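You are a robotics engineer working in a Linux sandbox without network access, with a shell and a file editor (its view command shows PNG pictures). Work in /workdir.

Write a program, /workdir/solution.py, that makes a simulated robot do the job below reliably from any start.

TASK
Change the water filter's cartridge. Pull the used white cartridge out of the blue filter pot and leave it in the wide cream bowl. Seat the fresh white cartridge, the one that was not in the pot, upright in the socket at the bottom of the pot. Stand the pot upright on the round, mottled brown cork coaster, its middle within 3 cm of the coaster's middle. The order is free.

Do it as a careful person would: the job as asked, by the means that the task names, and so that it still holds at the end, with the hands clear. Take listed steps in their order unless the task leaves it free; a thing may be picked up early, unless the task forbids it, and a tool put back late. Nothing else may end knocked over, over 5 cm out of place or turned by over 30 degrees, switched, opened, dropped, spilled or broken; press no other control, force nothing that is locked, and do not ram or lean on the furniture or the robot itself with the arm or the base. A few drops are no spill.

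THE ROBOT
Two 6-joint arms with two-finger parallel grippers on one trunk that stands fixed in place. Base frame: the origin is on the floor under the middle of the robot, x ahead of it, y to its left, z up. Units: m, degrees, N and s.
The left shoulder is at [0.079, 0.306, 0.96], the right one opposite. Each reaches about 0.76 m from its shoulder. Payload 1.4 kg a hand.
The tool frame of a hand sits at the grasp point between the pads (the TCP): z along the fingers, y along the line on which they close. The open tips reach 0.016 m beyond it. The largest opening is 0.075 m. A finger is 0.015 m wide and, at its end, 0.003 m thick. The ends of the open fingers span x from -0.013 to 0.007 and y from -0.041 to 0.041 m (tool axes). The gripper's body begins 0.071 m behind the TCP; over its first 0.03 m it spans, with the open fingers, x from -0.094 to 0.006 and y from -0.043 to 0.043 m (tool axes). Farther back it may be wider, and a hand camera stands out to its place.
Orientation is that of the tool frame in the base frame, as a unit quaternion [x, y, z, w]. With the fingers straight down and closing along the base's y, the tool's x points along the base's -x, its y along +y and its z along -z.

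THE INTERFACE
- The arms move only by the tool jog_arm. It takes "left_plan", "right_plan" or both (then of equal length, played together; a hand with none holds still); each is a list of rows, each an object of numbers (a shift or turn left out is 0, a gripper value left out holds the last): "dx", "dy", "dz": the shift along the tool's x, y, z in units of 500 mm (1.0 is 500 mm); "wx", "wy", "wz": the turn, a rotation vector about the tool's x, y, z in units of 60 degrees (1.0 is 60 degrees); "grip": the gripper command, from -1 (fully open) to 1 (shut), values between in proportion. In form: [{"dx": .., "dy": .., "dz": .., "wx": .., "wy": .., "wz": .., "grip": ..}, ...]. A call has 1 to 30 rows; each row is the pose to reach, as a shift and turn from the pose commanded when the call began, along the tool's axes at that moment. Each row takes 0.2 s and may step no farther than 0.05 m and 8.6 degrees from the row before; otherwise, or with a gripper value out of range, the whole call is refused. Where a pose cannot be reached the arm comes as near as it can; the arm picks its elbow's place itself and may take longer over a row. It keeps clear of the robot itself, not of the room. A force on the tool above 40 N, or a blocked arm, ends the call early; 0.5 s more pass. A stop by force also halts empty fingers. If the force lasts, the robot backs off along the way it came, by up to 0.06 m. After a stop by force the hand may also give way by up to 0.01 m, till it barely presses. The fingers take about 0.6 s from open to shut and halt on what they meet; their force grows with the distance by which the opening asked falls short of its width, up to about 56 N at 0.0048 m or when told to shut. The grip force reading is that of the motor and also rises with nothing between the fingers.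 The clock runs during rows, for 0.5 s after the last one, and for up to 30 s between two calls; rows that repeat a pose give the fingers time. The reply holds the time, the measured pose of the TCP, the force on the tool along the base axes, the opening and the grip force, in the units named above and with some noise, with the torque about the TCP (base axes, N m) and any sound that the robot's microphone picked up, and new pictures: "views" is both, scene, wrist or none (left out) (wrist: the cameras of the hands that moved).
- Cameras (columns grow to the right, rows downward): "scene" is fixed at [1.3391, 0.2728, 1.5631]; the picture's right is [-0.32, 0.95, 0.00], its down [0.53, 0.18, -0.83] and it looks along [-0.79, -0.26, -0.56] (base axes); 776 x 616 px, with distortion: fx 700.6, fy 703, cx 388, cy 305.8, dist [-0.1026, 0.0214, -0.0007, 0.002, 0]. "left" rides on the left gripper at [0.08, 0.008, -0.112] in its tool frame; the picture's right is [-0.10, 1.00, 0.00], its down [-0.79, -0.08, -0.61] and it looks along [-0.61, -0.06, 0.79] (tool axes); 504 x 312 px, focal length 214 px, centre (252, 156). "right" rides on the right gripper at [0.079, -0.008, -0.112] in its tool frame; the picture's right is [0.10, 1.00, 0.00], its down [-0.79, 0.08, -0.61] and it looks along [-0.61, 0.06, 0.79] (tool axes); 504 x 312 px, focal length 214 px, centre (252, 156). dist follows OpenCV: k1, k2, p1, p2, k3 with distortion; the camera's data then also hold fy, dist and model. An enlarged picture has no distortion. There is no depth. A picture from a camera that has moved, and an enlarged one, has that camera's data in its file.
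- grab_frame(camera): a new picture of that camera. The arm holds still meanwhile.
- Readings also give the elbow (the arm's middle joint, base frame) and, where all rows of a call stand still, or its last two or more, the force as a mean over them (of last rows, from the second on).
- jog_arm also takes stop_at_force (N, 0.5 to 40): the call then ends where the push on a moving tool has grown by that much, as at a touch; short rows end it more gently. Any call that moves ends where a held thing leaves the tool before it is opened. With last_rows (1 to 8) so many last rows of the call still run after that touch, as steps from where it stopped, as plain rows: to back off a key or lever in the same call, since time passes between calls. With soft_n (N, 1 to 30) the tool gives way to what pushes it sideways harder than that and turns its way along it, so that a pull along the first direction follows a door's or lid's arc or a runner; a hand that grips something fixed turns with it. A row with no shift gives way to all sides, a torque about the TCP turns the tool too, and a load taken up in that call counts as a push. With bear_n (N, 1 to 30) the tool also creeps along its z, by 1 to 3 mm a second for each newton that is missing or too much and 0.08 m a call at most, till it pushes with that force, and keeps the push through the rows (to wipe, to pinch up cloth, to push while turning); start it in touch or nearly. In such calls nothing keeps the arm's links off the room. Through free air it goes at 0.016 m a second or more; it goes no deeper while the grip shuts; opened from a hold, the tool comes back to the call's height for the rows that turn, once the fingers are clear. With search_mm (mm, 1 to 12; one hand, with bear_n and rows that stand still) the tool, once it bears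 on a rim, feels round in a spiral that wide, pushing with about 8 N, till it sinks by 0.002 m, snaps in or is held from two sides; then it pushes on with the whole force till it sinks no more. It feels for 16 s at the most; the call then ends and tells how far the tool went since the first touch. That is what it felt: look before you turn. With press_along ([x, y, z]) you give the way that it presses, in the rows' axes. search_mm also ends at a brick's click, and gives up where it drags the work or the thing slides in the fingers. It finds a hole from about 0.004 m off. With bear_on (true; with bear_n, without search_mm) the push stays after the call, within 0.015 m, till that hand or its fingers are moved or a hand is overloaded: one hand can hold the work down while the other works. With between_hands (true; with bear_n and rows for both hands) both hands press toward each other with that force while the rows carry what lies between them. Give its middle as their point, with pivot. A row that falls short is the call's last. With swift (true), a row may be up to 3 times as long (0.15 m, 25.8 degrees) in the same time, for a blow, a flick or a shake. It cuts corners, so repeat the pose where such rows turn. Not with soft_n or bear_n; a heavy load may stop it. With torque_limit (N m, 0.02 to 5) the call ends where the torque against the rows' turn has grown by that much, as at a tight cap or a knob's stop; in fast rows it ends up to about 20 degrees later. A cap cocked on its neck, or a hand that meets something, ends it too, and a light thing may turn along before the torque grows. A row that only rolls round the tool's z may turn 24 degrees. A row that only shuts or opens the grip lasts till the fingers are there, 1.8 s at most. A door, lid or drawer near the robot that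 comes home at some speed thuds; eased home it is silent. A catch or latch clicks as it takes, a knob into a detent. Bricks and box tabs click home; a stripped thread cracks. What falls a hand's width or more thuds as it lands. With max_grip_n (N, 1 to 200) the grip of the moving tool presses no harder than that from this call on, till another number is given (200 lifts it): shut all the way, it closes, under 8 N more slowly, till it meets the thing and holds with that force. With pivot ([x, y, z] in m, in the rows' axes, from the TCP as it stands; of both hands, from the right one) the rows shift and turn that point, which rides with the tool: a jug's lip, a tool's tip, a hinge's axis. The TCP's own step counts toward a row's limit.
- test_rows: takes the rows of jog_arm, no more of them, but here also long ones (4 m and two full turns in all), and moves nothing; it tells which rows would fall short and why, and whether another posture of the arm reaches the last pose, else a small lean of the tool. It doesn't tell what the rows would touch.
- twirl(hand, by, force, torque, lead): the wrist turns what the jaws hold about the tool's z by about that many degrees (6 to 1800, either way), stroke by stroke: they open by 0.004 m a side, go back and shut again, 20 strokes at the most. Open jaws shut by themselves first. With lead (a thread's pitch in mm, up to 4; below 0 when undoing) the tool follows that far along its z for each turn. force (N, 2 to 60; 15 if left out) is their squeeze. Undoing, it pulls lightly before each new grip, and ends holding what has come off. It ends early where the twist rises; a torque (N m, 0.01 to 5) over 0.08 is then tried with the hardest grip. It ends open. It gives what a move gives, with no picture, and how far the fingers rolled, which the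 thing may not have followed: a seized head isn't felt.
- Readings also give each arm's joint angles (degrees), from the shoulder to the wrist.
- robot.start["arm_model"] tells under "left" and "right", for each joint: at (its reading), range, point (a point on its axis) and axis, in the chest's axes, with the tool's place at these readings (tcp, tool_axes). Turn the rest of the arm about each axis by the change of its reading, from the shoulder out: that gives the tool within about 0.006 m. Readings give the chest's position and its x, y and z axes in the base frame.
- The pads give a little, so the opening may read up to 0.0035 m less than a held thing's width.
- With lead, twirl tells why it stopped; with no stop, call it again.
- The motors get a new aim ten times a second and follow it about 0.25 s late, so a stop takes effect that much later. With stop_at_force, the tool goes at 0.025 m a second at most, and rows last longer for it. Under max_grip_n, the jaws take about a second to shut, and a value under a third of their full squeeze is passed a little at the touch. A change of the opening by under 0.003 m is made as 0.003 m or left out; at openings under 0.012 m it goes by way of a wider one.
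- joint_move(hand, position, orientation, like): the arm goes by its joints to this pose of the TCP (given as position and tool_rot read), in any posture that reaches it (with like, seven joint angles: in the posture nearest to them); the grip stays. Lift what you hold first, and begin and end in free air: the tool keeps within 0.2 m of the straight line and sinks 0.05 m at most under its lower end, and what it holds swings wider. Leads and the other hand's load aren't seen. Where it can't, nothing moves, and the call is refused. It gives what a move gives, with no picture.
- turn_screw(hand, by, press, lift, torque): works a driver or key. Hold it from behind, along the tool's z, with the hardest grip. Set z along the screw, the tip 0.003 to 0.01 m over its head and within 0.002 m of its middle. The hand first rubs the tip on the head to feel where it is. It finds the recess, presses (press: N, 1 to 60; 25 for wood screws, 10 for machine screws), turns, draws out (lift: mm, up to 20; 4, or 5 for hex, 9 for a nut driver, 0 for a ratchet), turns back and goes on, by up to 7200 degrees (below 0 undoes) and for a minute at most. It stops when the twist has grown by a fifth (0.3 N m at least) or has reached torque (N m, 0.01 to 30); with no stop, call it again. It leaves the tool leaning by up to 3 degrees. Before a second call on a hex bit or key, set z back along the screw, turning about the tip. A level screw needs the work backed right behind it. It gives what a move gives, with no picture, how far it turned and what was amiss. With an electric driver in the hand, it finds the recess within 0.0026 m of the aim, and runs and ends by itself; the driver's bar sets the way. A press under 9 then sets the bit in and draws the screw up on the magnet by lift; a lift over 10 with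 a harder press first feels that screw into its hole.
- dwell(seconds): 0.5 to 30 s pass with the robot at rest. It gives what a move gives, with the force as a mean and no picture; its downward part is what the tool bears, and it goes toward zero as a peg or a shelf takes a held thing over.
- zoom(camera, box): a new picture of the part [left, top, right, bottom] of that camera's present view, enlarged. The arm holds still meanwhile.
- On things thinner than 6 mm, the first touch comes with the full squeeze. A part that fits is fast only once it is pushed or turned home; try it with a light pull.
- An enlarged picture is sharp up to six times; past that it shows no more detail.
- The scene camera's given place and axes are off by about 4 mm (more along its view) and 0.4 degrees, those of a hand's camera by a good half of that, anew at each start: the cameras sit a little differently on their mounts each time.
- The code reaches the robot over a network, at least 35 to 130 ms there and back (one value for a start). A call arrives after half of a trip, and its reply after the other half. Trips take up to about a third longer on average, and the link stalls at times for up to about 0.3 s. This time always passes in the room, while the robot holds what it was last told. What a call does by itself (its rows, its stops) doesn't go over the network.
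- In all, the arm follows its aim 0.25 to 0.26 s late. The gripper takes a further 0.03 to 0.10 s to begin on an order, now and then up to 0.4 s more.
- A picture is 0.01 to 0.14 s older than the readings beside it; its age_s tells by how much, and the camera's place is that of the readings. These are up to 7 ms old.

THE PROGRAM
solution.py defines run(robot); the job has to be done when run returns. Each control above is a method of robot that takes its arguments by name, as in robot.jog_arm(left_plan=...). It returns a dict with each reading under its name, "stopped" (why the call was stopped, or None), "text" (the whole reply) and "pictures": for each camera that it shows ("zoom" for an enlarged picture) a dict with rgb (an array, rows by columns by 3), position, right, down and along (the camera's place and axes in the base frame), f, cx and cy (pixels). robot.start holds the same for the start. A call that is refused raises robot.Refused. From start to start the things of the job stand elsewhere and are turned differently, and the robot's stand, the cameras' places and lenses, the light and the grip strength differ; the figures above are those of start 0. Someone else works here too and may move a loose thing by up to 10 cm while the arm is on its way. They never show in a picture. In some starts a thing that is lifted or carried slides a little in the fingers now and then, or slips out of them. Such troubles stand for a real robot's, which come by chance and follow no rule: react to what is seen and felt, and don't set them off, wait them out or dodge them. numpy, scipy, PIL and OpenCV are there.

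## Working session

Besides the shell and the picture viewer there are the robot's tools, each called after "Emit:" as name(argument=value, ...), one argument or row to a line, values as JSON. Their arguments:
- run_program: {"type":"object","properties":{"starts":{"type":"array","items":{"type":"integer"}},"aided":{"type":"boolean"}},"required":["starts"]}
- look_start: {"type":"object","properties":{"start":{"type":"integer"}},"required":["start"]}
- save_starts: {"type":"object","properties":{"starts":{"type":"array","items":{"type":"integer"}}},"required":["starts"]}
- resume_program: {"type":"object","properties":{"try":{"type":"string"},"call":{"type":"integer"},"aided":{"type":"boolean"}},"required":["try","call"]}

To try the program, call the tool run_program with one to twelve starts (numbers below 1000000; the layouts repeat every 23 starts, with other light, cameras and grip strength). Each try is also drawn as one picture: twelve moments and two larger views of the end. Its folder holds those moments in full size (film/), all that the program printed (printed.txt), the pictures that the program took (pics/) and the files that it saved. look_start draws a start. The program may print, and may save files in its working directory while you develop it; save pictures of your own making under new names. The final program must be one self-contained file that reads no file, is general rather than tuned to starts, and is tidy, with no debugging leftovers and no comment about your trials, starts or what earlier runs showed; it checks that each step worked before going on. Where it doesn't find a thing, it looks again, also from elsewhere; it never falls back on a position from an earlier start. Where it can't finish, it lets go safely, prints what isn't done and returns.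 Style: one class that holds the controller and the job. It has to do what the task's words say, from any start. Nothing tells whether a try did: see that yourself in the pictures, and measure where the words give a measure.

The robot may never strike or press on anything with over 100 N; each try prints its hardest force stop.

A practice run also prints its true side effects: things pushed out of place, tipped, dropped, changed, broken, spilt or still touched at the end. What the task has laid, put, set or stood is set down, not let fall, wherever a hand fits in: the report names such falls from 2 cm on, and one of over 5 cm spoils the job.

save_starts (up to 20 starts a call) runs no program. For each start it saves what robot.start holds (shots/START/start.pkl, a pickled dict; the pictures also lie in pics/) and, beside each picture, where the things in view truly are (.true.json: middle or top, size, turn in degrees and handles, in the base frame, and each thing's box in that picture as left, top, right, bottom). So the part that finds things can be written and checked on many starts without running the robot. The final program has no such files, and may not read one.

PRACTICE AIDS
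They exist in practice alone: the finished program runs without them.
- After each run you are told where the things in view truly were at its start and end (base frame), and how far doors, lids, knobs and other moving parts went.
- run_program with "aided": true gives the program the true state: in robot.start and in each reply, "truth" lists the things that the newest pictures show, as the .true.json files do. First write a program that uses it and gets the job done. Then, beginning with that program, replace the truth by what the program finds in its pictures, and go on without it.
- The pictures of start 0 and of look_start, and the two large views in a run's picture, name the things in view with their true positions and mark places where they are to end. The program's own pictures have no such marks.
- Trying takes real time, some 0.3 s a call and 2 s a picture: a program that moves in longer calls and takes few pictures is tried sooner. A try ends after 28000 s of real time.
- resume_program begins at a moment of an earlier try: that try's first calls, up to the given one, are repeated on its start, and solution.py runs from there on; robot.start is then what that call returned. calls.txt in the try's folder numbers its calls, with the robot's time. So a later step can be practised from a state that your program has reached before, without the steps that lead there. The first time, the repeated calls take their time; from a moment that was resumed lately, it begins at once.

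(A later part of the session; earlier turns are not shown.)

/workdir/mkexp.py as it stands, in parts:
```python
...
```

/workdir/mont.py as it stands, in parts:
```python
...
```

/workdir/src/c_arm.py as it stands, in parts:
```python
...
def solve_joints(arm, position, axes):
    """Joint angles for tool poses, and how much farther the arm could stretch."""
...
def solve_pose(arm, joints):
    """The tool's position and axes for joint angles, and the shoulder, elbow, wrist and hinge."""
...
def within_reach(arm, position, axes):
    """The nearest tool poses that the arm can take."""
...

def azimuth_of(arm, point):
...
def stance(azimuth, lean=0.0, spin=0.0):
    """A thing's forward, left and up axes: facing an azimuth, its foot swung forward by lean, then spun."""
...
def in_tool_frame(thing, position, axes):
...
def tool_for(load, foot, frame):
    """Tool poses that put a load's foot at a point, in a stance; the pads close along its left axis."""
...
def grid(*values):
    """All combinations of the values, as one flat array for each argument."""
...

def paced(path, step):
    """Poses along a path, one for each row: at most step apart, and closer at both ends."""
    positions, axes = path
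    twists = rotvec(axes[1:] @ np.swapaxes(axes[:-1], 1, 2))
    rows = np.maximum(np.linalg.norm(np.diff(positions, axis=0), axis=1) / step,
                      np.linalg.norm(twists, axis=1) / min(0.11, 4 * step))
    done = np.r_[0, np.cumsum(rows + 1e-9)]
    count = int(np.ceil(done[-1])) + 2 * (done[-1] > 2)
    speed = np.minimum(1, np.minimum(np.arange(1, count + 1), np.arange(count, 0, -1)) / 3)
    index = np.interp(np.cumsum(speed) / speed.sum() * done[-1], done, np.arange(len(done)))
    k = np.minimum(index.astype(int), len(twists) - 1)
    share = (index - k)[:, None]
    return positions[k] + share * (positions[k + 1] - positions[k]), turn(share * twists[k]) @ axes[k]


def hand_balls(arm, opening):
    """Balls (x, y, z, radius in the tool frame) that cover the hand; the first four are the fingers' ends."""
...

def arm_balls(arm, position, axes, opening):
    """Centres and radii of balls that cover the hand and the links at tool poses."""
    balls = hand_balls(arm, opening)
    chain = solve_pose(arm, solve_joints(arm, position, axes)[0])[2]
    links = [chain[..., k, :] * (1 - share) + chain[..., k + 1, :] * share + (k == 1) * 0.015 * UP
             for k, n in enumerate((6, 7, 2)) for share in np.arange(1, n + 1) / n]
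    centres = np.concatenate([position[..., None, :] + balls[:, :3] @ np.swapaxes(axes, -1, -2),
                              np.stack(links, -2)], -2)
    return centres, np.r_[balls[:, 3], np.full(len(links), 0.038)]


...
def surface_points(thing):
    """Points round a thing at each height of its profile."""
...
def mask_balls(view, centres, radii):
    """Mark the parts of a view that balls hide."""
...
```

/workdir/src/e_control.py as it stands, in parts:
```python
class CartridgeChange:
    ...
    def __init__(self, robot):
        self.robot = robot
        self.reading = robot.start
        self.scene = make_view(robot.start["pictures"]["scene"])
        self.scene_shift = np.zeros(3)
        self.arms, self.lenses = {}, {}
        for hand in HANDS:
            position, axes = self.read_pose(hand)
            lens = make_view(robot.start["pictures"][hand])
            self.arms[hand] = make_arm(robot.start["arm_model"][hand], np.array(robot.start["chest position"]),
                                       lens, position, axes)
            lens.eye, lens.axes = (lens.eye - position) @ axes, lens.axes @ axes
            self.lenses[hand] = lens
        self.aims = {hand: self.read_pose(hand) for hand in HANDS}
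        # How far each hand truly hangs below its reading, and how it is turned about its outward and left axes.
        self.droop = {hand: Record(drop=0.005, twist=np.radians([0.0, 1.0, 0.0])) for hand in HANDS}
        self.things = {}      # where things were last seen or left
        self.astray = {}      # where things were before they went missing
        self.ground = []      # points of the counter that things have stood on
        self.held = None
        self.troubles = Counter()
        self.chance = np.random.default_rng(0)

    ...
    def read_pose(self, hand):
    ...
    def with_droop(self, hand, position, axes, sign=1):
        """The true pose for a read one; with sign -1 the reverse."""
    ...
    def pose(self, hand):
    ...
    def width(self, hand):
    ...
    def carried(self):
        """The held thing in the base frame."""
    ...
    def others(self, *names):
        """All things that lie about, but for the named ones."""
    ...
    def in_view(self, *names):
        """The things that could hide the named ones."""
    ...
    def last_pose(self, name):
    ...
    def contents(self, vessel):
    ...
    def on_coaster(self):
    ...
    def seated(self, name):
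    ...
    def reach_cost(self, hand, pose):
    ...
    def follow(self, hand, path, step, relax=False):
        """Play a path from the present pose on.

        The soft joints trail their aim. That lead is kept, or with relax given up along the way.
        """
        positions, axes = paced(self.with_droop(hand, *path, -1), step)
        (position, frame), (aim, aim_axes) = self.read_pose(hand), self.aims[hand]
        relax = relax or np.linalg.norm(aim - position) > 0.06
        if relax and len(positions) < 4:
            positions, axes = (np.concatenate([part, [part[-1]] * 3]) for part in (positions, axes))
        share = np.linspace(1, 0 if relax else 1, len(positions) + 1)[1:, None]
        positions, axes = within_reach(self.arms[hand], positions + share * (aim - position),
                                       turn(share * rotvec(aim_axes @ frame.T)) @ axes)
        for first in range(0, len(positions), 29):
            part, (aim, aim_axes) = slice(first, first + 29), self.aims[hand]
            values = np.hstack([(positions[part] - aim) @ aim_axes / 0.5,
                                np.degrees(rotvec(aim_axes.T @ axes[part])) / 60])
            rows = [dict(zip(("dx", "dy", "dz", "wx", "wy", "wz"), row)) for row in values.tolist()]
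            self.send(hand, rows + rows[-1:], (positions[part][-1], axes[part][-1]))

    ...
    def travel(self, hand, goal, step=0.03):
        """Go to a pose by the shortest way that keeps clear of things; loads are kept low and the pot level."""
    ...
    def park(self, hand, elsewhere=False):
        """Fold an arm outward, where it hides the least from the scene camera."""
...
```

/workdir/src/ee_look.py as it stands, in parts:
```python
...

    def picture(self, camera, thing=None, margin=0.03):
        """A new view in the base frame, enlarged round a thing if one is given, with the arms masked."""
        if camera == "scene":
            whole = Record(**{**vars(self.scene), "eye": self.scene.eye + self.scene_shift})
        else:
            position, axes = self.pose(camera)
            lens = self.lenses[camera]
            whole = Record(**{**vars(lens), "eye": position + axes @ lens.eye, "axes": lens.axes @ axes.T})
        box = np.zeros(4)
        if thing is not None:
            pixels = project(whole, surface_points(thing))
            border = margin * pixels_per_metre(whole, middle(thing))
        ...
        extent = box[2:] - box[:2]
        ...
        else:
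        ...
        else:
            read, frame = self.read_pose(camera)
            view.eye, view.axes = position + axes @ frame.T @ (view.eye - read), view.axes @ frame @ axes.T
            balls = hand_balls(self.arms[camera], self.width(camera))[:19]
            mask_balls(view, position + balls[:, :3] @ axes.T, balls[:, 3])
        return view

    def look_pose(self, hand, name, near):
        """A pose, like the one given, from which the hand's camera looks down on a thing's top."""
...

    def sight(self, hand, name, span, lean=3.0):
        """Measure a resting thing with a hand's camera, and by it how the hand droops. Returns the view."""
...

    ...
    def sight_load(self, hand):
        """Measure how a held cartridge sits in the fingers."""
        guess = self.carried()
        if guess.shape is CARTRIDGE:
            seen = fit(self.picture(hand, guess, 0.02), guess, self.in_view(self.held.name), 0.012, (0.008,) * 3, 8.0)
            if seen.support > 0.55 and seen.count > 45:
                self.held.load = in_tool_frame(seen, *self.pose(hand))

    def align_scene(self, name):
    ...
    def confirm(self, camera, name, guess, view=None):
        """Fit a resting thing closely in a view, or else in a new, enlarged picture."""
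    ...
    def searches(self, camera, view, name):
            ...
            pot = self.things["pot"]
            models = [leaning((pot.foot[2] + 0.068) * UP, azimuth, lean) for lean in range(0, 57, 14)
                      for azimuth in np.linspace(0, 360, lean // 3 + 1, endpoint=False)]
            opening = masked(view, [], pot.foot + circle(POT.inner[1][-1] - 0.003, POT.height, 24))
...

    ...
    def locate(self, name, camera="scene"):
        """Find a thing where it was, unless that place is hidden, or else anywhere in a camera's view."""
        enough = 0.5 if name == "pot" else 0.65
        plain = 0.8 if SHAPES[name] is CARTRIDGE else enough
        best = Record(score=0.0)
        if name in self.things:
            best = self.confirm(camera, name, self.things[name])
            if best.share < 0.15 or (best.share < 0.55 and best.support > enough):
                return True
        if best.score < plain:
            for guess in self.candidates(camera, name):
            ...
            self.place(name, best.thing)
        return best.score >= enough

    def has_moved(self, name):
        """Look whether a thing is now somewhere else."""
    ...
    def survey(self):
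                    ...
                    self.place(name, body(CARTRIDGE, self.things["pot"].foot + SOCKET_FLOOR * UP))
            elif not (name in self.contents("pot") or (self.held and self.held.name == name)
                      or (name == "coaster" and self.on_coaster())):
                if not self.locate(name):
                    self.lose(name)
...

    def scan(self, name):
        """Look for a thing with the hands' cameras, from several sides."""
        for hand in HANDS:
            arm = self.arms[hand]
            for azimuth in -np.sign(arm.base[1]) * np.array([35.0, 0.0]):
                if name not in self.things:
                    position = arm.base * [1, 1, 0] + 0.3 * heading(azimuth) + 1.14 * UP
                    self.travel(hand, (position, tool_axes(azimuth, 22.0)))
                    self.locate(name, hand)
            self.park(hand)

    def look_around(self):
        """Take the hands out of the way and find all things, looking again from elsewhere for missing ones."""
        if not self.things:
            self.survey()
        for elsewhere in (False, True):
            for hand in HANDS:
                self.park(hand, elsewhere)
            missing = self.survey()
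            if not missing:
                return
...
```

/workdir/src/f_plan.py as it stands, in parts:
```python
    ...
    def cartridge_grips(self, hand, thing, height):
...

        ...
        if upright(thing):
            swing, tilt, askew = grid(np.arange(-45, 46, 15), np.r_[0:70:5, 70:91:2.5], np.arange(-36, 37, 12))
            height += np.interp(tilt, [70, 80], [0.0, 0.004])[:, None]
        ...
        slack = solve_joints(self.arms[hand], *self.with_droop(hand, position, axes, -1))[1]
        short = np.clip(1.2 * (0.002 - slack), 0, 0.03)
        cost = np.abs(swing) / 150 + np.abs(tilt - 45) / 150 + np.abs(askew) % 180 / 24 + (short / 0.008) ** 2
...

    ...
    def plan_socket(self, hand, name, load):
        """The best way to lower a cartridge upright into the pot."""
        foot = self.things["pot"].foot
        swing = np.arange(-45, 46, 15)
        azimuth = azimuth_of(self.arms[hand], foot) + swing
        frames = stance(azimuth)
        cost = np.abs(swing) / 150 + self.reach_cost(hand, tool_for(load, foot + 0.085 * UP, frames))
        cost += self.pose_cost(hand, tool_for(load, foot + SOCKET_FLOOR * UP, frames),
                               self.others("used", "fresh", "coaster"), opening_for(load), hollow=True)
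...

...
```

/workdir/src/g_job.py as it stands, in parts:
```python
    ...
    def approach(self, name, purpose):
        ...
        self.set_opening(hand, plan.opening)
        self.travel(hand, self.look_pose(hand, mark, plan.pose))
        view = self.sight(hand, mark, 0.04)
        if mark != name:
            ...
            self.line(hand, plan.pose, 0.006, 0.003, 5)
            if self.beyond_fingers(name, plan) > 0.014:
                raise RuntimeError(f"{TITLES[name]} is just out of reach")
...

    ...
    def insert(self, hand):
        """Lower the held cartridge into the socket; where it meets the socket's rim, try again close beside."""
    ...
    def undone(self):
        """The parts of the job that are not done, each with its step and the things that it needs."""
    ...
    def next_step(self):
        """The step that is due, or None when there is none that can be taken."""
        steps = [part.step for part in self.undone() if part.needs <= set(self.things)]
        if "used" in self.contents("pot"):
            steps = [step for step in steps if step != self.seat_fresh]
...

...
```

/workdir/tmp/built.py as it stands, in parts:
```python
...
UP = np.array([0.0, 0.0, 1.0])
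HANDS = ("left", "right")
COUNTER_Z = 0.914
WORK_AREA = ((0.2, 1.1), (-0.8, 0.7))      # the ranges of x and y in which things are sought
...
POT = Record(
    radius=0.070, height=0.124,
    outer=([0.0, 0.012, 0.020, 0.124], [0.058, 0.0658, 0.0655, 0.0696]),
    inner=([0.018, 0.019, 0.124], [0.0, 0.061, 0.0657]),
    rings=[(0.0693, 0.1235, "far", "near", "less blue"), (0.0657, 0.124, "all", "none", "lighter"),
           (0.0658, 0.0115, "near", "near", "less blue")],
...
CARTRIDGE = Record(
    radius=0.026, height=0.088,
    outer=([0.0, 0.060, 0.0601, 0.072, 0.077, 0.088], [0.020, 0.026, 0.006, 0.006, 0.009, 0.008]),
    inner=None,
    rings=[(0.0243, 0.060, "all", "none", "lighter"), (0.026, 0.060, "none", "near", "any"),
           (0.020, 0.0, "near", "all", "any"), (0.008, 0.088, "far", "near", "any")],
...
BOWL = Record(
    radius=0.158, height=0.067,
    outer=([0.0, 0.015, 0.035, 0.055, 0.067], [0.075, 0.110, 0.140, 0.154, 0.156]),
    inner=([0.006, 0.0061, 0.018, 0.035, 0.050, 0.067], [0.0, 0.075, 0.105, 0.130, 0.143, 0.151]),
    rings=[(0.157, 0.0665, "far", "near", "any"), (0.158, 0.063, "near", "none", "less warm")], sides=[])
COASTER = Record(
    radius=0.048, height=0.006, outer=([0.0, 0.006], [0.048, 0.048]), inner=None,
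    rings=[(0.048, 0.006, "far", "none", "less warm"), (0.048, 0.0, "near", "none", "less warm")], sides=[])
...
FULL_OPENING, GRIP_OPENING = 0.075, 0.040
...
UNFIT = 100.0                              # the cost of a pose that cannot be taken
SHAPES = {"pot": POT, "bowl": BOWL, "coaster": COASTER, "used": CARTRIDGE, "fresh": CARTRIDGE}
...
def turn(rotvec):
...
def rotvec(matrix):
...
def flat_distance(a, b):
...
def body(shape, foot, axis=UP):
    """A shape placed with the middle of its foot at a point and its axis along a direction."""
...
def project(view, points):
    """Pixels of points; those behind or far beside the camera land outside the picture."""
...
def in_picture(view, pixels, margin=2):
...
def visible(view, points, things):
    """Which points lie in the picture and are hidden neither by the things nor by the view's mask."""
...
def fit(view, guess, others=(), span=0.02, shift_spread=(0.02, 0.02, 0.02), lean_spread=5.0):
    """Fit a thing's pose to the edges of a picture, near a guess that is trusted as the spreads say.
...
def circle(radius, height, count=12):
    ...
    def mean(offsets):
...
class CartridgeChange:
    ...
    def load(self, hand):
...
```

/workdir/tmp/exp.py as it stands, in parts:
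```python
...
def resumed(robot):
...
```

```bash
cd /workdir && cp -r src tmp/src_013 && python3 - <<'EOF'
import re
def sub(f, a, b, n=1):
    s=open(f).read()
    assert s.count(a)>=1, (f,a)
    assert n!=1 or s.count(a)==1, (f,a,s.count(a))
    open(f,'w').write(s.replace(a,b))

# pacing by the elbow
sub('src/c_arm.py','''def paced(path, step):
    """Poses along a path, one for each row: at most step apart, and closer at both ends."""
    positions, axes = path
    twists = rotvec(axes[1:] @ np.swapaxes(axes[:-1], 1, 2))
    rows = np.maximum(np.linalg.norm(np.diff(positions, axis=0), axis=1) / step,
                      np.linalg.norm(twists, axis=1) / min(0.11, 4 * step))
''','''def paced(arm, path, step):
    """Poses along a path, one for each row: at most step apart, closer at both ends and where the elbow turns fast."""
    positions, axes = path
    twists = rotvec(axes[1:] @ np.swapaxes(axes[:-1], 1, 2))
    rows = np.max([np.linalg.norm(np.diff(positions, axis=0), axis=1) / step,
                   np.linalg.norm(twists, axis=1) / min(0.11, 4 * step),
                   np.abs(np.diff(solve_joints(arm, *path)[0][:, 2])) / (8 * step)], axis=0)
''')
sub('src/e_control.py','''        The soft joints trail their aim. That lead is kept, or with relax given up along the way.
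        """
        positions, axes = paced(self.with_droop(hand, *path, -1), step)
''','''        The soft joints trail their aim. That lead is kept, or with relax given up along the way.
        A stretched arm sways, so it gets longer to settle.
        """
        arm = self.arms[hand]
        positions, axes = paced(arm, self.with_droop(hand, *path, -1), step)
''')
sub('src/e_control.py','''within_reach(self.arms[hand], positions + share * (aim - position),
                                       turn(share * rotvec(aim_axes @ frame.T)) @ axes)
        for first in range(0, len(positions), 29):
            part, (aim, aim_axes) = slice(first, first + 29), self.aims[hand]
''','''within_reach(arm, positions + share * (aim - position),
                                       turn(share * rotvec(aim_axes @ frame.T)) @ axes)
        rest = 6 if solve_joints(arm, positions[-1], axes[-1])[1] < 0.012 else 1
        for first in range(0, len(positions), 30 - rest):
            part, (aim, aim_axes) = slice(first, first + 30 - rest), self.aims[hand]
''')
sub('src/e_control.py','rows + rows[-1:], (','rows + rows[-1:] * rest, (')

# lens with the fingers masked
sub('src/e_control.py','''            lens.eye, lens.axes = (lens.eye - position) @ axes, lens.axes @ axes
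''','''            lens.eye, lens.axes = (lens.eye - position) @ axes, lens.axes @ axes
            mask_balls(lens, *fingers(self.arms[hand], GRIP_OPENING))
''')
sub('src/c_arm.py','''def arm_balls(arm,''','''def fingers(arm, opening):
    """Centres and radii of the hand's balls that its own camera can see."""
    balls = hand_balls(arm, opening)[:19]
    return balls[:, :3], balls[:, 3]


def arm_balls(arm,''')
sub('src/ee_look.py','''    def picture(self, camera, thing=None, margin=0.03):''','''    def lens_at(self, hand, pose):
        """The view that a hand's camera has at a pose."""
        lens = self.lenses[hand]
        return Record(**{**vars(lens), "eye": pose[0] + pose[1] @ lens.eye, "axes": lens.axes @ pose[1].T})

    def picture(self, camera, thing=None, margin=0.03):''')
sub('src/ee_look.py','''            position, axes = self.pose(camera)
            lens = self.lenses[camera]
            whole = Record(**{**vars(lens), "eye": position + axes @ lens.eye, "axes": lens.axes @ axes.T})
''','''            whole = self.lens_at(camera, self.pose(camera))
''')
sub('src/ee_look.py','''            read, frame = self.read_pose(camera)
''','''            (position, axes), (read, frame) = self.pose(camera), self.read_pose(camera)
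''')
sub('src/ee_look.py','''            balls = hand_balls(self.arms[camera], self.width(camera))[:19]
            mask_balls(view, position + balls[:, :3] @ axes.T, balls[:, 3])
''','''            centres, radii = fingers(self.arms[camera], self.width(camera))
            mask_balls(view, position + centres @ axes.T, radii)
''')
sub('src/ee_look.py','''    def sight(self, hand, name, span, lean=3.0):''','''    def vantage(self, hand, points, things):
        """A high pose from which the hand's camera sees, past the things, many of the points from near by."""
        arm, lens = self.arms[hand], self.lenses[hand]
        toward = np.radians(azimuth_of(arm, points.mean(0)))
        joints = self.chance.uniform([toward - 0.5, 0.9, 0.6, 0.2, -0.7, -1.9],
                                     [toward + 0.5, 2.0, 2.0, 1.65, 0.7, 1.9], (12000, 6))
        positions, axes = self.with_droop(hand, *solve_pose(arm, joints)[:2])
        eyes = positions + axes @ lens.eye
        framed = in_picture(lens, project(lens, (points - positions[:, None]) @ axes), 25).mean(1)
        costs = flat_distance_of(eyes, points.mean(0)) - framed
        costs += UNFIT * (np.minimum(positions[:, 2], eyes[:, 2]) < COUNTER_Z + POT.height + 0.05)
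        poses = [(positions[k], axes[k]) for k in np.argsort(costs)[:100]]
        return min(zip(np.sort(costs), poses), key=lambda entry: entry[0] - 2 * np.mean(
            visible(self.lens_at(hand, entry[1]), points, things)))[1]

    def sight(self, hand, name, span, lean=3.0):''')
s=open('src/ee_look.py').read()
s=s.replace("flat_distance_of(eyes, points.mean(0))","np.linalg.norm((eyes - points.mean(0))[:, :2], axis=1)")
s=s.replace('''        poses = [(positions[k], axes[k]) for k in np.argsort(costs)[:100]]
        return min(zip(np.sort(costs), poses), key=lambda entry: entry[0] - 2 * np.mean(
            visible(self.lens_at(hand, entry[1]), points, things)))[1]
''','''        k = min(np.argsort(costs)[:100], key=lambda k: costs[k] - 2 * np.mean(
            visible(self.lens_at(hand, (positions[k], axes[k])), points, things)))
        return positions[k], axes[k]
''')
open('src/ee_look.py','w').write(s)

sub('src/ee_look.py','''        """Measure how a held cartridge sits in the fingers."""
        guess = self.carried()
        if guess.shape is CARTRIDGE:
            seen = fit(self.picture(hand, guess, 0.02), guess, self.in_view(self.held.name), 0.012, (0.008,) * 3, 8.0)
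            if seen.support > 0.55 and seen.count > 45:
                self.held.load = in_tool_frame(seen, *self.pose(hand))
''','''        """Measure how the load hangs in the fingers: a cartridge with the hand's camera, the pot from afar."""
        guess = self.carried()
        camera, span, enough = ("scene", 0.025, 0.6) if guess.shape is POT else (hand, 0.012, 0.75)
        view = self.picture(camera, guess, span + 0.01)
        seen = fit(view, guess, self.in_view(self.held.name, *self.contents(self.held.name)), span, (0.008,) * 3, 8.0)
        if seen.support > enough and seen.count > 45:
            self.held.load = in_tool_frame(seen, *self.pose(hand))
''')
sub('src/ee_look.py','''for lean in range(0, 57, 14)
                      for azimuth in np.linspace(0, 360, lean // 3 + 1, endpoint=False)]''','''for lean in range(0, 99, 14)
                      for azimuth in np.linspace(0, 360, min(lean // 3 + 1, 24), endpoint=False)]''')
sub('src/ee_look.py','(pot.foot[2] + 0.068)','(pot.foot[2] + 0.065)')

sub('src/ee_look.py','''        """Find a thing where it was, unless that place is hidden, or else anywhere in a camera's view."""
        enough = 0.5 if name == "pot" else 0.65
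        plain = 0.8 if SHAPES[name] is CARTRIDGE else enough
        best = Record(score=0.0)
        if name in self.things:
            best = self.confirm(camera, name, self.things[name])
            if best.share < 0.15 or (best.share < 0.55 and best.support > enough):
                return True
''','''        """Find a thing where it was or else anywhere in a camera's view. Returns whether its place is known.

        If its place is hidden, it is taken to be still there unless it shows plainly somewhere else.
        """
        enough = 0.5 if name == "pot" else 0.65
        plain = 0.8 if SHAPES[name] is CARTRIDGE else enough
        best, hidden = Record(score=0.0), False
        if name in self.things:
            best = self.confirm(camera, name, self.things[name])
            hidden = best.share < 0.15
            if hidden:
                enough = plain = 0.85
            elif best.share < 0.55 and best.support > enough:
                return True
''')
sub('src/ee_look.py','''        return best.score >= enough

    def has_moved''','''        return best.score >= enough or hidden

    def has_moved''')
sub('src/ee_look.py','''            elif not (name in self.contents("pot") or (self.held and self.held.name == name)
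                      or (name == "coaster" and self.on_coaster())):
''','''            elif not (name in self.contents("pot") or (self.held and self.held.name == name)):
''')
s=open('src/ee_look.py').read()
a=s.index('    def scan(self, name):'); b=s.index('    def look_around')
s=s[:a]+'''    def scan(self, name):
        """Look for a thing with the hands' cameras: in the pot, round where it was, and all over the counter."""
        x, y = grid(*(np.arange(low + 0.1, high - 0.1, 0.07) for low, high in WORK_AREA))
        counter, last = np.stack([x, y, 0 * x + COUNTER_Z + 0.03], -1), self.last_pose(name)
        places = [(counter, False)]
        if last:
            places.insert(0, (counter[np.argsort(np.linalg.norm(counter - last.foot, axis=1))[:30]], False))
        if SHAPES[name] is CARTRIDGE and "pot" in self.things and not self.contents("pot"):
            places.insert(0, (self.things["pot"].foot + np.vstack([circle(0.03, 0.05), circle(0.055, 0.09)]), True))
        for points, in_pot in places:
            for hand in sorted(HANDS, key=lambda hand: flat_distance(self.arms[hand].base, points.mean(0))):
                self.travel(hand, self.vantage(hand, points, self.others()))
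                if in_pot:
                    self.sight(hand, "pot", 0.04)
                found = self.locate(name, hand)
                self.park(hand)
                if found:
                    return

'''+s[b:]
open('src/ee_look.py','w').write(s)

# planning
sub('src/f_plan.py','np.r_[0:70:5, 70:91:2.5], np.arange(-36, 37, 12))','np.r_[0:70:5, 70:93:2.5], np.arange(-48, 49, 12))')
sub('src/f_plan.py','1.2 * (0.002 - slack)','1.2 * (0.001 - slack)')
sub('src/f_plan.py','''        """The best way to lower a cartridge upright into the pot."""
        foot = self.things["pot"].foot
        swing = np.arange(-45, 46, 15)
        azimuth = azimuth_of(self.arms[hand], foot) + swing
        frames = stance(azimuth)
        cost = np.abs(swing) / 150 + self.reach_cost(hand, tool_for(load, foot + 0.085 * UP, frames))
''','''        """The best way to lower a cartridge into the pot: upright, or as nearly so as the rim allows."""
        foot = self.things["pot"].foot
        swing, slant = grid(np.arange(-45, 46, 15), [0.0, -2.5, -5.0])
        azimuth = azimuth_of(self.arms[hand], foot) + swing
        frames = stance(azimuth, slant)
        cost = np.abs(swing) / 150 - slant / 4 + self.reach_cost(hand, tool_for(load, foot + 0.085 * UP, frames))
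''')
sub('src/g_job.py','''        self.travel(hand, self.look_pose(hand, mark, plan.pose))
''','''        if mark == name or self.seated(name):
            self.travel(hand, self.look_pose(hand, mark, plan.pose))
        else:
            self.travel(hand, self.vantage(hand, surface_points(self.things[name]), self.others(name)))
''')
sub('src/g_job.py','> 0.014:','> 0.017:')
sub('src/g_job.py','''        steps = [part.step for part in self.undone() if part.needs <= set(self.things)]
''','''        steps = [part.step for part in self.undone() if part.needs <= set(self.things) and self.troubles[part.step] < 8]
''')
EOF
cat > tmp/e2.py <<'EOF'
def run(robot):
    me = resumed(robot)
    me.things = {"pot": body(POT, [0.494, 0.101, 0.92]), "coaster": body(COASTER, [0.502, 0.089, 0.914]), "bowl": body(BOWL, [0.807, 0.139, 0.914]),
                 "used": body(CARTRIDGE, [0.748, 0.147, 0.92]), "fresh": body(CARTRIDGE, [0.808, -0.14, 0.914])}
    me.ground = list((np.array([0.531, -0.1, 0]) + circle(0.058, 0.0))[:, :2]) + list((me.things["coaster"].foot + circle(0.048, 0.0))[:, :2])
    me.troubles[me.seat_fresh] = 0
    try:
        me.run()
    except Exception:
        print(_tb.format_exc()[-900:])
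EOF
sed -n 80,92p runs/013_start15/calls.txt; python3 mkexp.py 013_start15 tmp/e2.py && ./build.sh tmp/exp.py; python3 t5.py 15 4 6 18
```

```text
80 101.7 s jog_arm
81 103.0 s jog_arm
82 104.1 s jog_arm
83 105.6 s jog_arm
84 107.0 s jog_arm
85 109.1 s jog_arm
86 113.5 s jog_arm
87 113.6 s zoom
88 113.8 s zoom
89 113.9 s zoom
90 114.1 s zoom
91 119.9 s jog_arm
92 121.1 s jog_arm
1737 solution.py
15 pot r 0.17 r0.51 t50 sw-0 ro0 o40 | used now 2.73 later l 1.36 r0.49 t50 sw0 ro0 o40 rho0.045 lean18 | fresh r 8.04 r0.75 t78 sw15 ro-47 o40 via [ 0.53 -0.1 ]r 3.08 r0.76 t85 sw0 ro-36 o40 then l 0.12 r0.62 t50 sw0 ro0 o40 3s
 4 pot r 0.33 r0.62 t55 sw-16 ro0 o40 | used now 99.00 later l 0.31 r0.43 t45 sw-0 ro0 o40 rho0.045 lean5 | fresh r 6.21 r0.75 t78 sw-15 ro47 o40 via [0.65 0.1 ]r 2.73 r0.76 t85 sw15 ro-36 o40 then l 0.13 r0.62 t50 sw0 ro0 o40 2s
 6 pot l 0.07 r0.59 t50 sw1 ro-0 o40 | used now 1.47 later l 0.72 r0.47 t50 sw0 ro0 o40 rho0.030 lean11 | fresh r 1.44 r0.67 t60 sw0 ro0 o40 via [ 0.53 -0.06]r 0.13 r0.67 t65 sw0 ro0 o40 then l 0.01 r0.59 t45 sw-0 ro0 o40 2s
18 pot l 0.00 r0.53 t45 sw-0 ro0 o40 | used now 0.58 later l 0.29 r0.40 t45 sw-0 ro0 o40 rho0.045 lean5 | fresh l 0.73 r0.66 t55 sw0 ro0 o40 1s
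```

Emit:
resume_program(
  try="013_start15",
  call=86,
  aided=true,
)

```text
start 15: the program ran to its end; ended at 314 s after 139 calls; force stops 0; side effects: none; picture: runs/016_start15/film.png
truly, at the start (base frame, m): filter cartridge middle [0.531, -0.1, 0.978], turned -90.0 degrees; stoneware fruit bowl middle [0.807, 0.139, 0.948], turned -12.0 degrees; filter cartridge middle [0.808, -0.14, 0.958], turned 119.0 degrees; water filter pot middle [0.531, -0.1, 0.976], turned -90.0 degrees; cork coaster middle [0.502, 0.089, 0.917], turned -86.0 degrees
truly, at the end (base frame, m): filter cartridge middle [0.748, 0.147, 0.964], turned -45.0 degrees; stoneware fruit bowl middle [0.807, 0.139, 0.948], turned -12.0 degrees; filter cartridge middle [0.496, 0.099, 0.984], turned -73.0 degrees; water filter pot middle [0.495, 0.101, 0.982], turned -59.0 degrees; cork coaster middle [0.502, 0.089, 0.917], turned -86.0 degrees
truly, parts that move: island top drawer slides from 0 (shut) to 440 (open) mm: 0 at the start, 0 to 0 on the way, 0 at the end
Trouble: the fingers shut to 0.000 m, not on the fresh cartridge.
Trouble: the fresh cartridge is not where it was seen.
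The job is done.
```

```bash
cd /workdir && grep -v "known\|> locate\|< locate\|> park\|> sight\|> relay\|< relay\|truth [swc]" runs/016_start15/log.txt | sed 's/^ *//; s/jog_arm //; s/cpu=.*//; s/  */ /g' | cut -c1-170 | sed -n 1,135p
```

```text
> recover
> survey
fit[1] pot d=[-3.2426 -6.7621 0.0182] lean=0.7 sup=0.93 n=222
fit[2] bowl d=[-3.7497 -0.238 -0.8897] lean=0.3 sup=0.89 n=95
fit[3] coaster d=[-2.8507 -4.8554 -0.0023] lean=0.1 sup=0.84 n=25
fit[4] used d=[-0.8779 -0.5278 -0.2909] lean=0.7 sup=0.94 n=197
fit[5] used d=[-1.0925 -3.1898 -0.1843] lean=1.2 sup=0.93 n=181
< survey [] 
truth filter cartridge [0.748, 0.147, 0.964] [0.92, 1.008] {'tilt': 0}
truth filter cartridge' [0.808, -0.14, 0.958] [0.914, 1.002] {'tilt': 0}
> seat_fresh
> plan_relay fresh plan_socket 7.6194
< plan_relay <[ 0.49 -0.06 0.914] [0. 0. 1.]> 
> pick fresh <lambda>
> approach fresh <lambda>
> choose_grip fresh <lambda>
< choose_grip {cost=3.0307, hand=right, pose=([ 0.8055 -0.1409 1.0001] z=[ 0.9742 0.2081 -0.0872]), height=0.0820, opening=0.0400} 
> travel right ([ 0.6882 -0.1659 1.0901] z=[ 0.8863 0.1893 -0.4226])
#6 right n=19 t=120.9 p=[0.6852, -0.1696, 1.0976] F=[-4.0, -1.2, -0.6] w=0.04 g=0.1 
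fit[6] used d=[ -6.2299 -1.4577 -31.7479] lean=5.3 sup=0.95 n=95
< sight view drop=-15.0 twist=[-0.5079 -4.2364 0. ] thing=<[ 0.8196 -0.1399 0.914 ] [0. 0. 1.]> 
> choose_grip fresh <lambda> ['right']
< choose_grip {cost=4.7701, hand=right, pose=([ 0.8132 -0.1432 1. ] z=[0.8918 0.4525 0. ]), height=0.0820, opening=0.0400} 
> travel right ([ 0.7775 -0.1613 1. ] z=[0.8918 0.4525 0. ]) 0.0200
#8 right n=11 t=123.8 p=[0.7736, -0.1585, 0.9872] F=[-7.6, 0.5, 1.5] w=0.04 g=0.0 
fit[7] used d=[ 4.5344 -5.4226 -1.4858] lean=0.7 sup=0.92 n=133
< sight view drop=-17.1 twist=[-0.4381 -3.5742 0. ] thing=<[ 0.8231 -0.1455 0.914 ] [0. 0. 1.]> 
> choose_grip fresh <lambda> ['right'] {cost=4.7701, hand=right, pose=([ 0.8132 -0.1432 1. ] z=[0.8918 0.4525 0. ]), height=0.0820, opening=0.0400}
< choose_grip {cost=5.0890, hand=right, pose=([ 0.8155 -0.1492 1. ] z=[0.8953 0.4455 0. ]), height=0.0820, opening=0.0400} 
#10 right n=7 t=125.9 p=[0.8007, -0.1565, 0.9879] F=[-5.0, -1.1, 1.5] w=0.04 g=0.1 
#11 right n=2 t=126.8 p=[0.8005, -0.1567, 0.9861] F=[-7.9, -1.0, 1.3] w=0.04 g=0.1 
#12 right n=16 t=130.6 p=[0.8174, -0.1519, 0.9821] F=[9.7, 1.4, 0.0] w=0.04 g=0.0 
#13 right n=7 t=132.5 p=[0.8151, -0.1508, 0.9819] F=[5.3, 0.5, -0.5] w=0.04 g=0.1 
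fit[8] used d=[5.929 0.6602 1.3072] lean=0.2 sup=0.89 n=135
< sight view drop=-15.9 twist=[-0.4672 -3.3428 0. ] thing=<[ 0.8287 -0.1449 0.914 ] [0. 0. 1.]> 
truth filter cartridge' [0.808, -0.142, 0.958] [0.914, 1.003] {'tilt': 1}
> choose_grip fresh <lambda> ['right'] {cost=5.0890, hand=right, pose=([ 0.8155 -0.1492 1. ] z=[0.8953 0.4455 0. ]), height=0.0820, opening=0.0400}
< choose_grip {cost=6.8947, hand=right, pose=([ 0.8183 -0.15 0.9995] z=[0.8948 0.4444 0.0436]), height=0.0820, opening=0.0400} 
#15 right n=11 t=135.4 p=[0.8167, -0.15, 0.9825] F=[-2.4, -0.4, 1.6] w=0.04 g=0.1 
< approach {cost=6.8947, hand=right, pose=([ 0.8183 -0.15 0.9995] z=[0.8948 0.4444 0.0436]), height=0.0820, opening=0.0400} 
#16 right n=3 t=136.9 p=[0.8168, -0.1501, 0.9828] F=[-1.3, -0.4, 0.9] w=0.0 g=44.7 
#17 right n=3 t=138.3 p=[0.8158, -0.1501, 0.9808] F=[-12.7, -2.9, 0.2] w=0.04 g=0.0 
#18 right n=11 t=141.0 p=[0.7649, -0.1594, 0.9838] F=[-7.1, -0.1, -0.6] w=0.04 g=0.0 
! pick: RuntimeError('the fingers shut to 0.000 m, not on the fresh cartridge')
! relay: RuntimeError('the fingers shut to 0.000 m, not on the fresh cartridge')
! seat_fresh: RuntimeError('the fingers shut to 0.000 m, not on the fresh cartridge')
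> recover
> travel right ([ 0.3046 -0.4142 1.13 ] z=[ 0.5826 -0.2717 -0.766 ])
#19 right n=22 t=146.1 p=[0.3045, -0.4149, 1.112] F=[-1.0, 1.7, -2.9] w=0.04 g=0.0 
> survey
fit[9] pot d=[-0.0498 -0.0308 0.0664] lean=0.7 sup=0.94 n=222
fit[10] bowl d=[ 0.0509 -0.0036 -0.9171] lean=0.3 sup=0.91 n=95
fit[11] coaster d=[-2.8517 -4.8498 -0.0027] lean=0.1 sup=0.84 n=25
fit[12] used d=[ 0.5368 -0.4457 0.0002] lean=0.0 sup=0.00 n=197
fit[13] used d=[-0.3289 0.493 0.0076] lean=0.6 sup=0.22 n=197
fit[14] used d=[-3.5312 0.1577 2.3783] lean=2.2 sup=0.39 n=131
fit[15] used d=[ 1.9454 -2.3233 -2.9968] lean=4.0 sup=0.19 n=112
fit[16] used d=[ -1.1176 4.5922 -10.1384] lean=14.2 sup=0.24 n=168
fit[17] used d=[-0.2769 0.1183 0.221 ] lean=0.4 sup=0.96 n=191
fit[18] used d=[ 0.0263 0.1742 -0.2449] lean=1.1 sup=0.92 n=181
< survey [] 
truth filter cartridge [0.748, 0.147, 0.964] [0.92, 1.008] {'tilt': 0}
truth filter cartridge' [0.8, -0.276, 0.939] [0.898, 0.98] {'tilt': 84}
> seat_fresh
> plan_relay fresh plan_socket 100.0000
< plan_relay <[ 0.53 -0.0562 0.934 ] [-0. -0.9951 0.0993]> 
> pick fresh <lambda>
> approach fresh <lambda>
> choose_grip fresh <lambda>
< choose_grip {cost=1.1529, hand=right, pose=([ 0.7685 -0.2951 0.9421] z=[ 0.9058 0.0294 -0.4226]), height=0.0820, opening=0.0400} 
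> travel right ([ 0.7385 -0.296 1.0321] z=[ 0.9058 0.0294 -0.4226])
#31 right n=19 t=169.1 p=[0.7353, -0.2985, 1.0222] F=[-13.8, -1.1, -2.0] w=0.04 g=0.0 
fit[19] used d=[10.7403 0.1162 -1.0623] lean=0.4 sup=0.94 n=193
< sight view drop=-16.9 twist=[-0.4627 -3.3504 0. ] thing=<[ 0.8498 -0.2539 0.934 ] [-0.8567 -0.5062 0.0993]> 
> choose_grip fresh <lambda> ['right']
< choose_grip {cost=1.5734, hand=right, pose=([ 0.7796 -0.2954 0.9421] z=[ 0.9392 0.0298 -0.342 ]), height=0.0820, opening=0.0400} 
> travel right ([ 0.742 -0.2966 0.9558] z=[ 0.9392 0.0298 -0.342 ]) 0.0200
#33 right n=8 t=171.4 p=[0.7419, -0.2957, 0.9492] F=[1.3, -1.0, 2.2] w=0.04 g=0.0 
#34 right n=2 t=172.4 p=[0.741, -0.2959, 0.9378] F=[0.6, 0.2, 1.0] w=0.04 g=0.0 
fit[20] used d=[ 0.4245 -1.9595 0.5361] lean=1.0 sup=0.93 n=125
< sight view drop=-14.6 twist=[-0.01 -4.1127 0. ] thing=<[ 0.8505 -0.2557 0.934 ] [-0.8524 -0.5134 0.0993]> 
> choose_grip fresh <lambda> ['right'] {cost=1.5734, hand=right, pose=([ 0.7796 -0.2954 0.9421] z=[ 0.9392 0.0298 -0.342 ]), height=0.0820, opening=0.0400}
< choose_grip {cost=1.6554, hand=right, pose=([ 0.7806 -0.2978 0.9421] z=[ 0.9393 0.0272 -0.342 ]), height=0.0820, opening=0.0400} 
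#36 right n=6 t=174.2 p=[0.7631, -0.2964, 0.9303] F=[-7.8, 0.6, -0.2] w=0.04 g=0.1 
#37 right n=8 t=176.4 p=[0.7811, -0.2964, 0.9282] F=[3.4, 0.0, 1.1] w=0.04 g=0.1 
< approach {cost=1.6554, hand=right, pose=([ 0.7806 -0.2978 0.9421] z=[ 0.9393 0.0272 -0.342 ]), height=0.0820, opening=0.0400} 
#38 right n=3 t=178.1 p=[0.7812, -0.2977, 0.9282] F=[-4.0, -0.5, 0.3] w=0.0166 g=58.1 
> lift right
#39 right n=7 t=180.1 p=[0.7708, -0.2979, 0.9309] F=[9.0, 0.2, -1.9] w=0.0166 g=58.1 
#40 right n=7 t=182.0 p=[0.7682, -0.2974, 0.9465] F=[8.2, 0.6, -2.1] w=0.0166 g=57.5 
#41 right n=3 t=183.2 p=[0.7713, -0.2986, 0.9581] F=[8.3, 0.2, -0.8] w=0.0166 g=58.1 
fit[21] used d=[-1.052 3.2992 -3.8908] lean=4.7 sup=0.82 n=80
< sight_load None load=<[-0.0409 0.0052 0.0704] [ 0.538 -0.0765 -0.8394]> knob=[ 3.2564 -1.0811 1.5403] world=<[ 0.8437 -0.2614 0.9686] [-0.8692 -0.4934 0.0314]> 
truth filter cartridge' [0.793, -0.279, 0.968] [0.927, 1.008] {'tilt': 85}
< pick right load=<[-0.0409 0.0052 0.0704] [ 0.538 -0.0765 -0.8394]> knob=[ 3.2564 -1.0811 1.5403] world=<[ 0.8437 -0.2614 0.9686] [-0.8692 -0.4934 0.0314]> 
> put right <lambda>
> travel right ([ 0.529 -0.1369 0.9736] z=[ 0.0644 0.7817 -0.6203]) 0.0200
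#43 right n=25 t=188.9 p=[0.5308, -0.1436, 0.9864] F=[-1.0, -0.9, -0.8] w=0.0166 g=57.4 
#44 right n=3 t=190.0 p=[0.5295, -0.1372, 0.9598] F=[0.7, -1.0, 1.3] w=0.0166 g=57.7 
fit[22] used d=[-1.0292 0.6152 -0.7903] lean=0.5 sup=0.85 n=86
< sight_load None load=<[-0.0406 0.0063 0.0713] [ 0.5315 -0.0799 -0.8433]> knob=[ 2.9985 -0.284 2.1324] world=<[ 0.5295 -0.0559 0.9617] [ 0.0043 -0.9939 0.1101]> 
truth filter cartridge' [0.527, -0.1, 0.953] [0.918, 0.988] {'tilt': 79}
> lower right ([ 0.5297 -0.1376 0.9458] z=[ 0.0676 0.7861 -0.6143])
#46 right n=3 t=191.3 p=[0.5308, -0.1347, 0.944] F=[2.7, 0.2, 0.9] w=0.0166 g=58.2 
#47 right n=3 t=192.4 p=[0.531, -0.1352, 0.9425] F=[7.0, 0.3, 4.3] w=0.0166 g=58.0 
#48 right n=3 t=193.6 p=[0.5308, -0.1357, 0.9415] F=[-3.2, -0.4, 1.3] w=0.0166 g=57.8 
< lower 0.0103 
> release right 0.9141
#49 right n=5 t=195.1 p=[0.5306, -0.135, 0.942] F=[3.4, 0.1, 0.9] w=0.0166 g=58.0 
#50 right n=3 t=196.4 p=[0.5306, -0.1351, 0.9418] F=[2.4, 0.1, 1.3] w=0.0396 g=0.0 
#51 right n=8 t=198.6 p=[0.5243, -0.1783, 0.9723] F=[-3.9, 0.6, -0.8] w=0.0396 g=0.0 
> recover
> travel right ([ 0.3046 -0.4142 1.13 ] z=[ 0.5826 -0.2717 -0.766 ])
#52 right n=21 t=203.4 p=[0.3059, -0.4123, 1.1111] F=[0.8, 0.4, -2.1] w=0.0396 g=0.1 
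> survey
fit[23] pot d=[-0.0003 0.0317 0.0433] lean=0.7 sup=0.94 n=222
fit[24] bowl d=[ 0.0412 -0.0236 -0.8888] lean=0.4 sup=0.91 n=95
fit[25] coaster d=[-2.827 -4.8529 -0.003 ] lean=0.1 sup=0.84 n=25
fit[26] used d=[-2.4418 -2.294 -0.5837] lean=2.1 sup=0.99 n=191
fit[27] used d=[-0.0119 0.0935 -0.2588] lean=1.1 sup=0.92 n=181
< survey [] 
truth filter cartridge [0.748, 0.147, 0.964] [0.92, 1.008] {'tilt': 0}
truth filter cartridge' [0.532, -0.096, 0.939] [0.904, 0.974] {'tilt': 84}
> seat_fresh
> plan_relay fresh plan_socket 1.5290
< plan_relay <[ 0.49 -0.06 0.914] [0. 0. 1.]> 
> pick fresh <lambda>
> approach fresh <lambda>
> choose_grip fresh <lambda>
< choose_grip {cost=0.5843, hand=right, pose=([ 0.5315 -0.1373 0.9423] z=[ 0.0848 0.702 -0.7071]), height=0.0820, opening=0.0400} 
> travel right ([ 0.5315 -0.1373 0.9923] z=[ 0.0848 0.702 -0.7071])
#58 right n=19 t=210.2 p=[0.5297, -0.1395, 0.9796] F=[-11.4, 1.5, -2.3] w=0.0396 g=0.1 
fit[28] used d=[ 6.9582 5.3516 21.1956] lean=3.0 sup=0.95 n=187
< sight view drop=2.1 twist=[-2.803 -3.2459 0. ] thing=<[ 0.5353 -0.0525 0.9341] [ 0.0283 -0.9947 0.0993]> 
> choose_grip fresh <lambda> ['right']
```

```bash
cd /workdir && ls runs/016_start15/film; python3 mont.py tmp/m.png 2 800 runs/016_start15/fit_00[78].jpg; python3 - <<'EOF'
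import pickle
st,calls=pickle.load(open('/workdir/runs/016_start15/calls.pkl','rb'))
for i in range(9,18):
    n,k,r=calls[i]
    if n=='jog_arm': print(i+1,r['right_position'],r['right_joint angles'],r['right_torque'],r['right_width'],[ (a,r[a]) for a in r if 'sound' in a or 'heard' in a])
EOF
```

```text
00_0s.png
01_20s.png
02_42s.png
03_59s.png
04_76s.png
05_102s.png
06_131s.png
07_161s.png
08_192s.png
09_229s.png
10_279s.png
11_314s.pngTraceback (most recent call last):
  File "<stdin>", line 2, in <module>
FileNotFoundError: [Errno 2] No such file or directory: '/workdir/runs/016_start15/calls.pkl'
```

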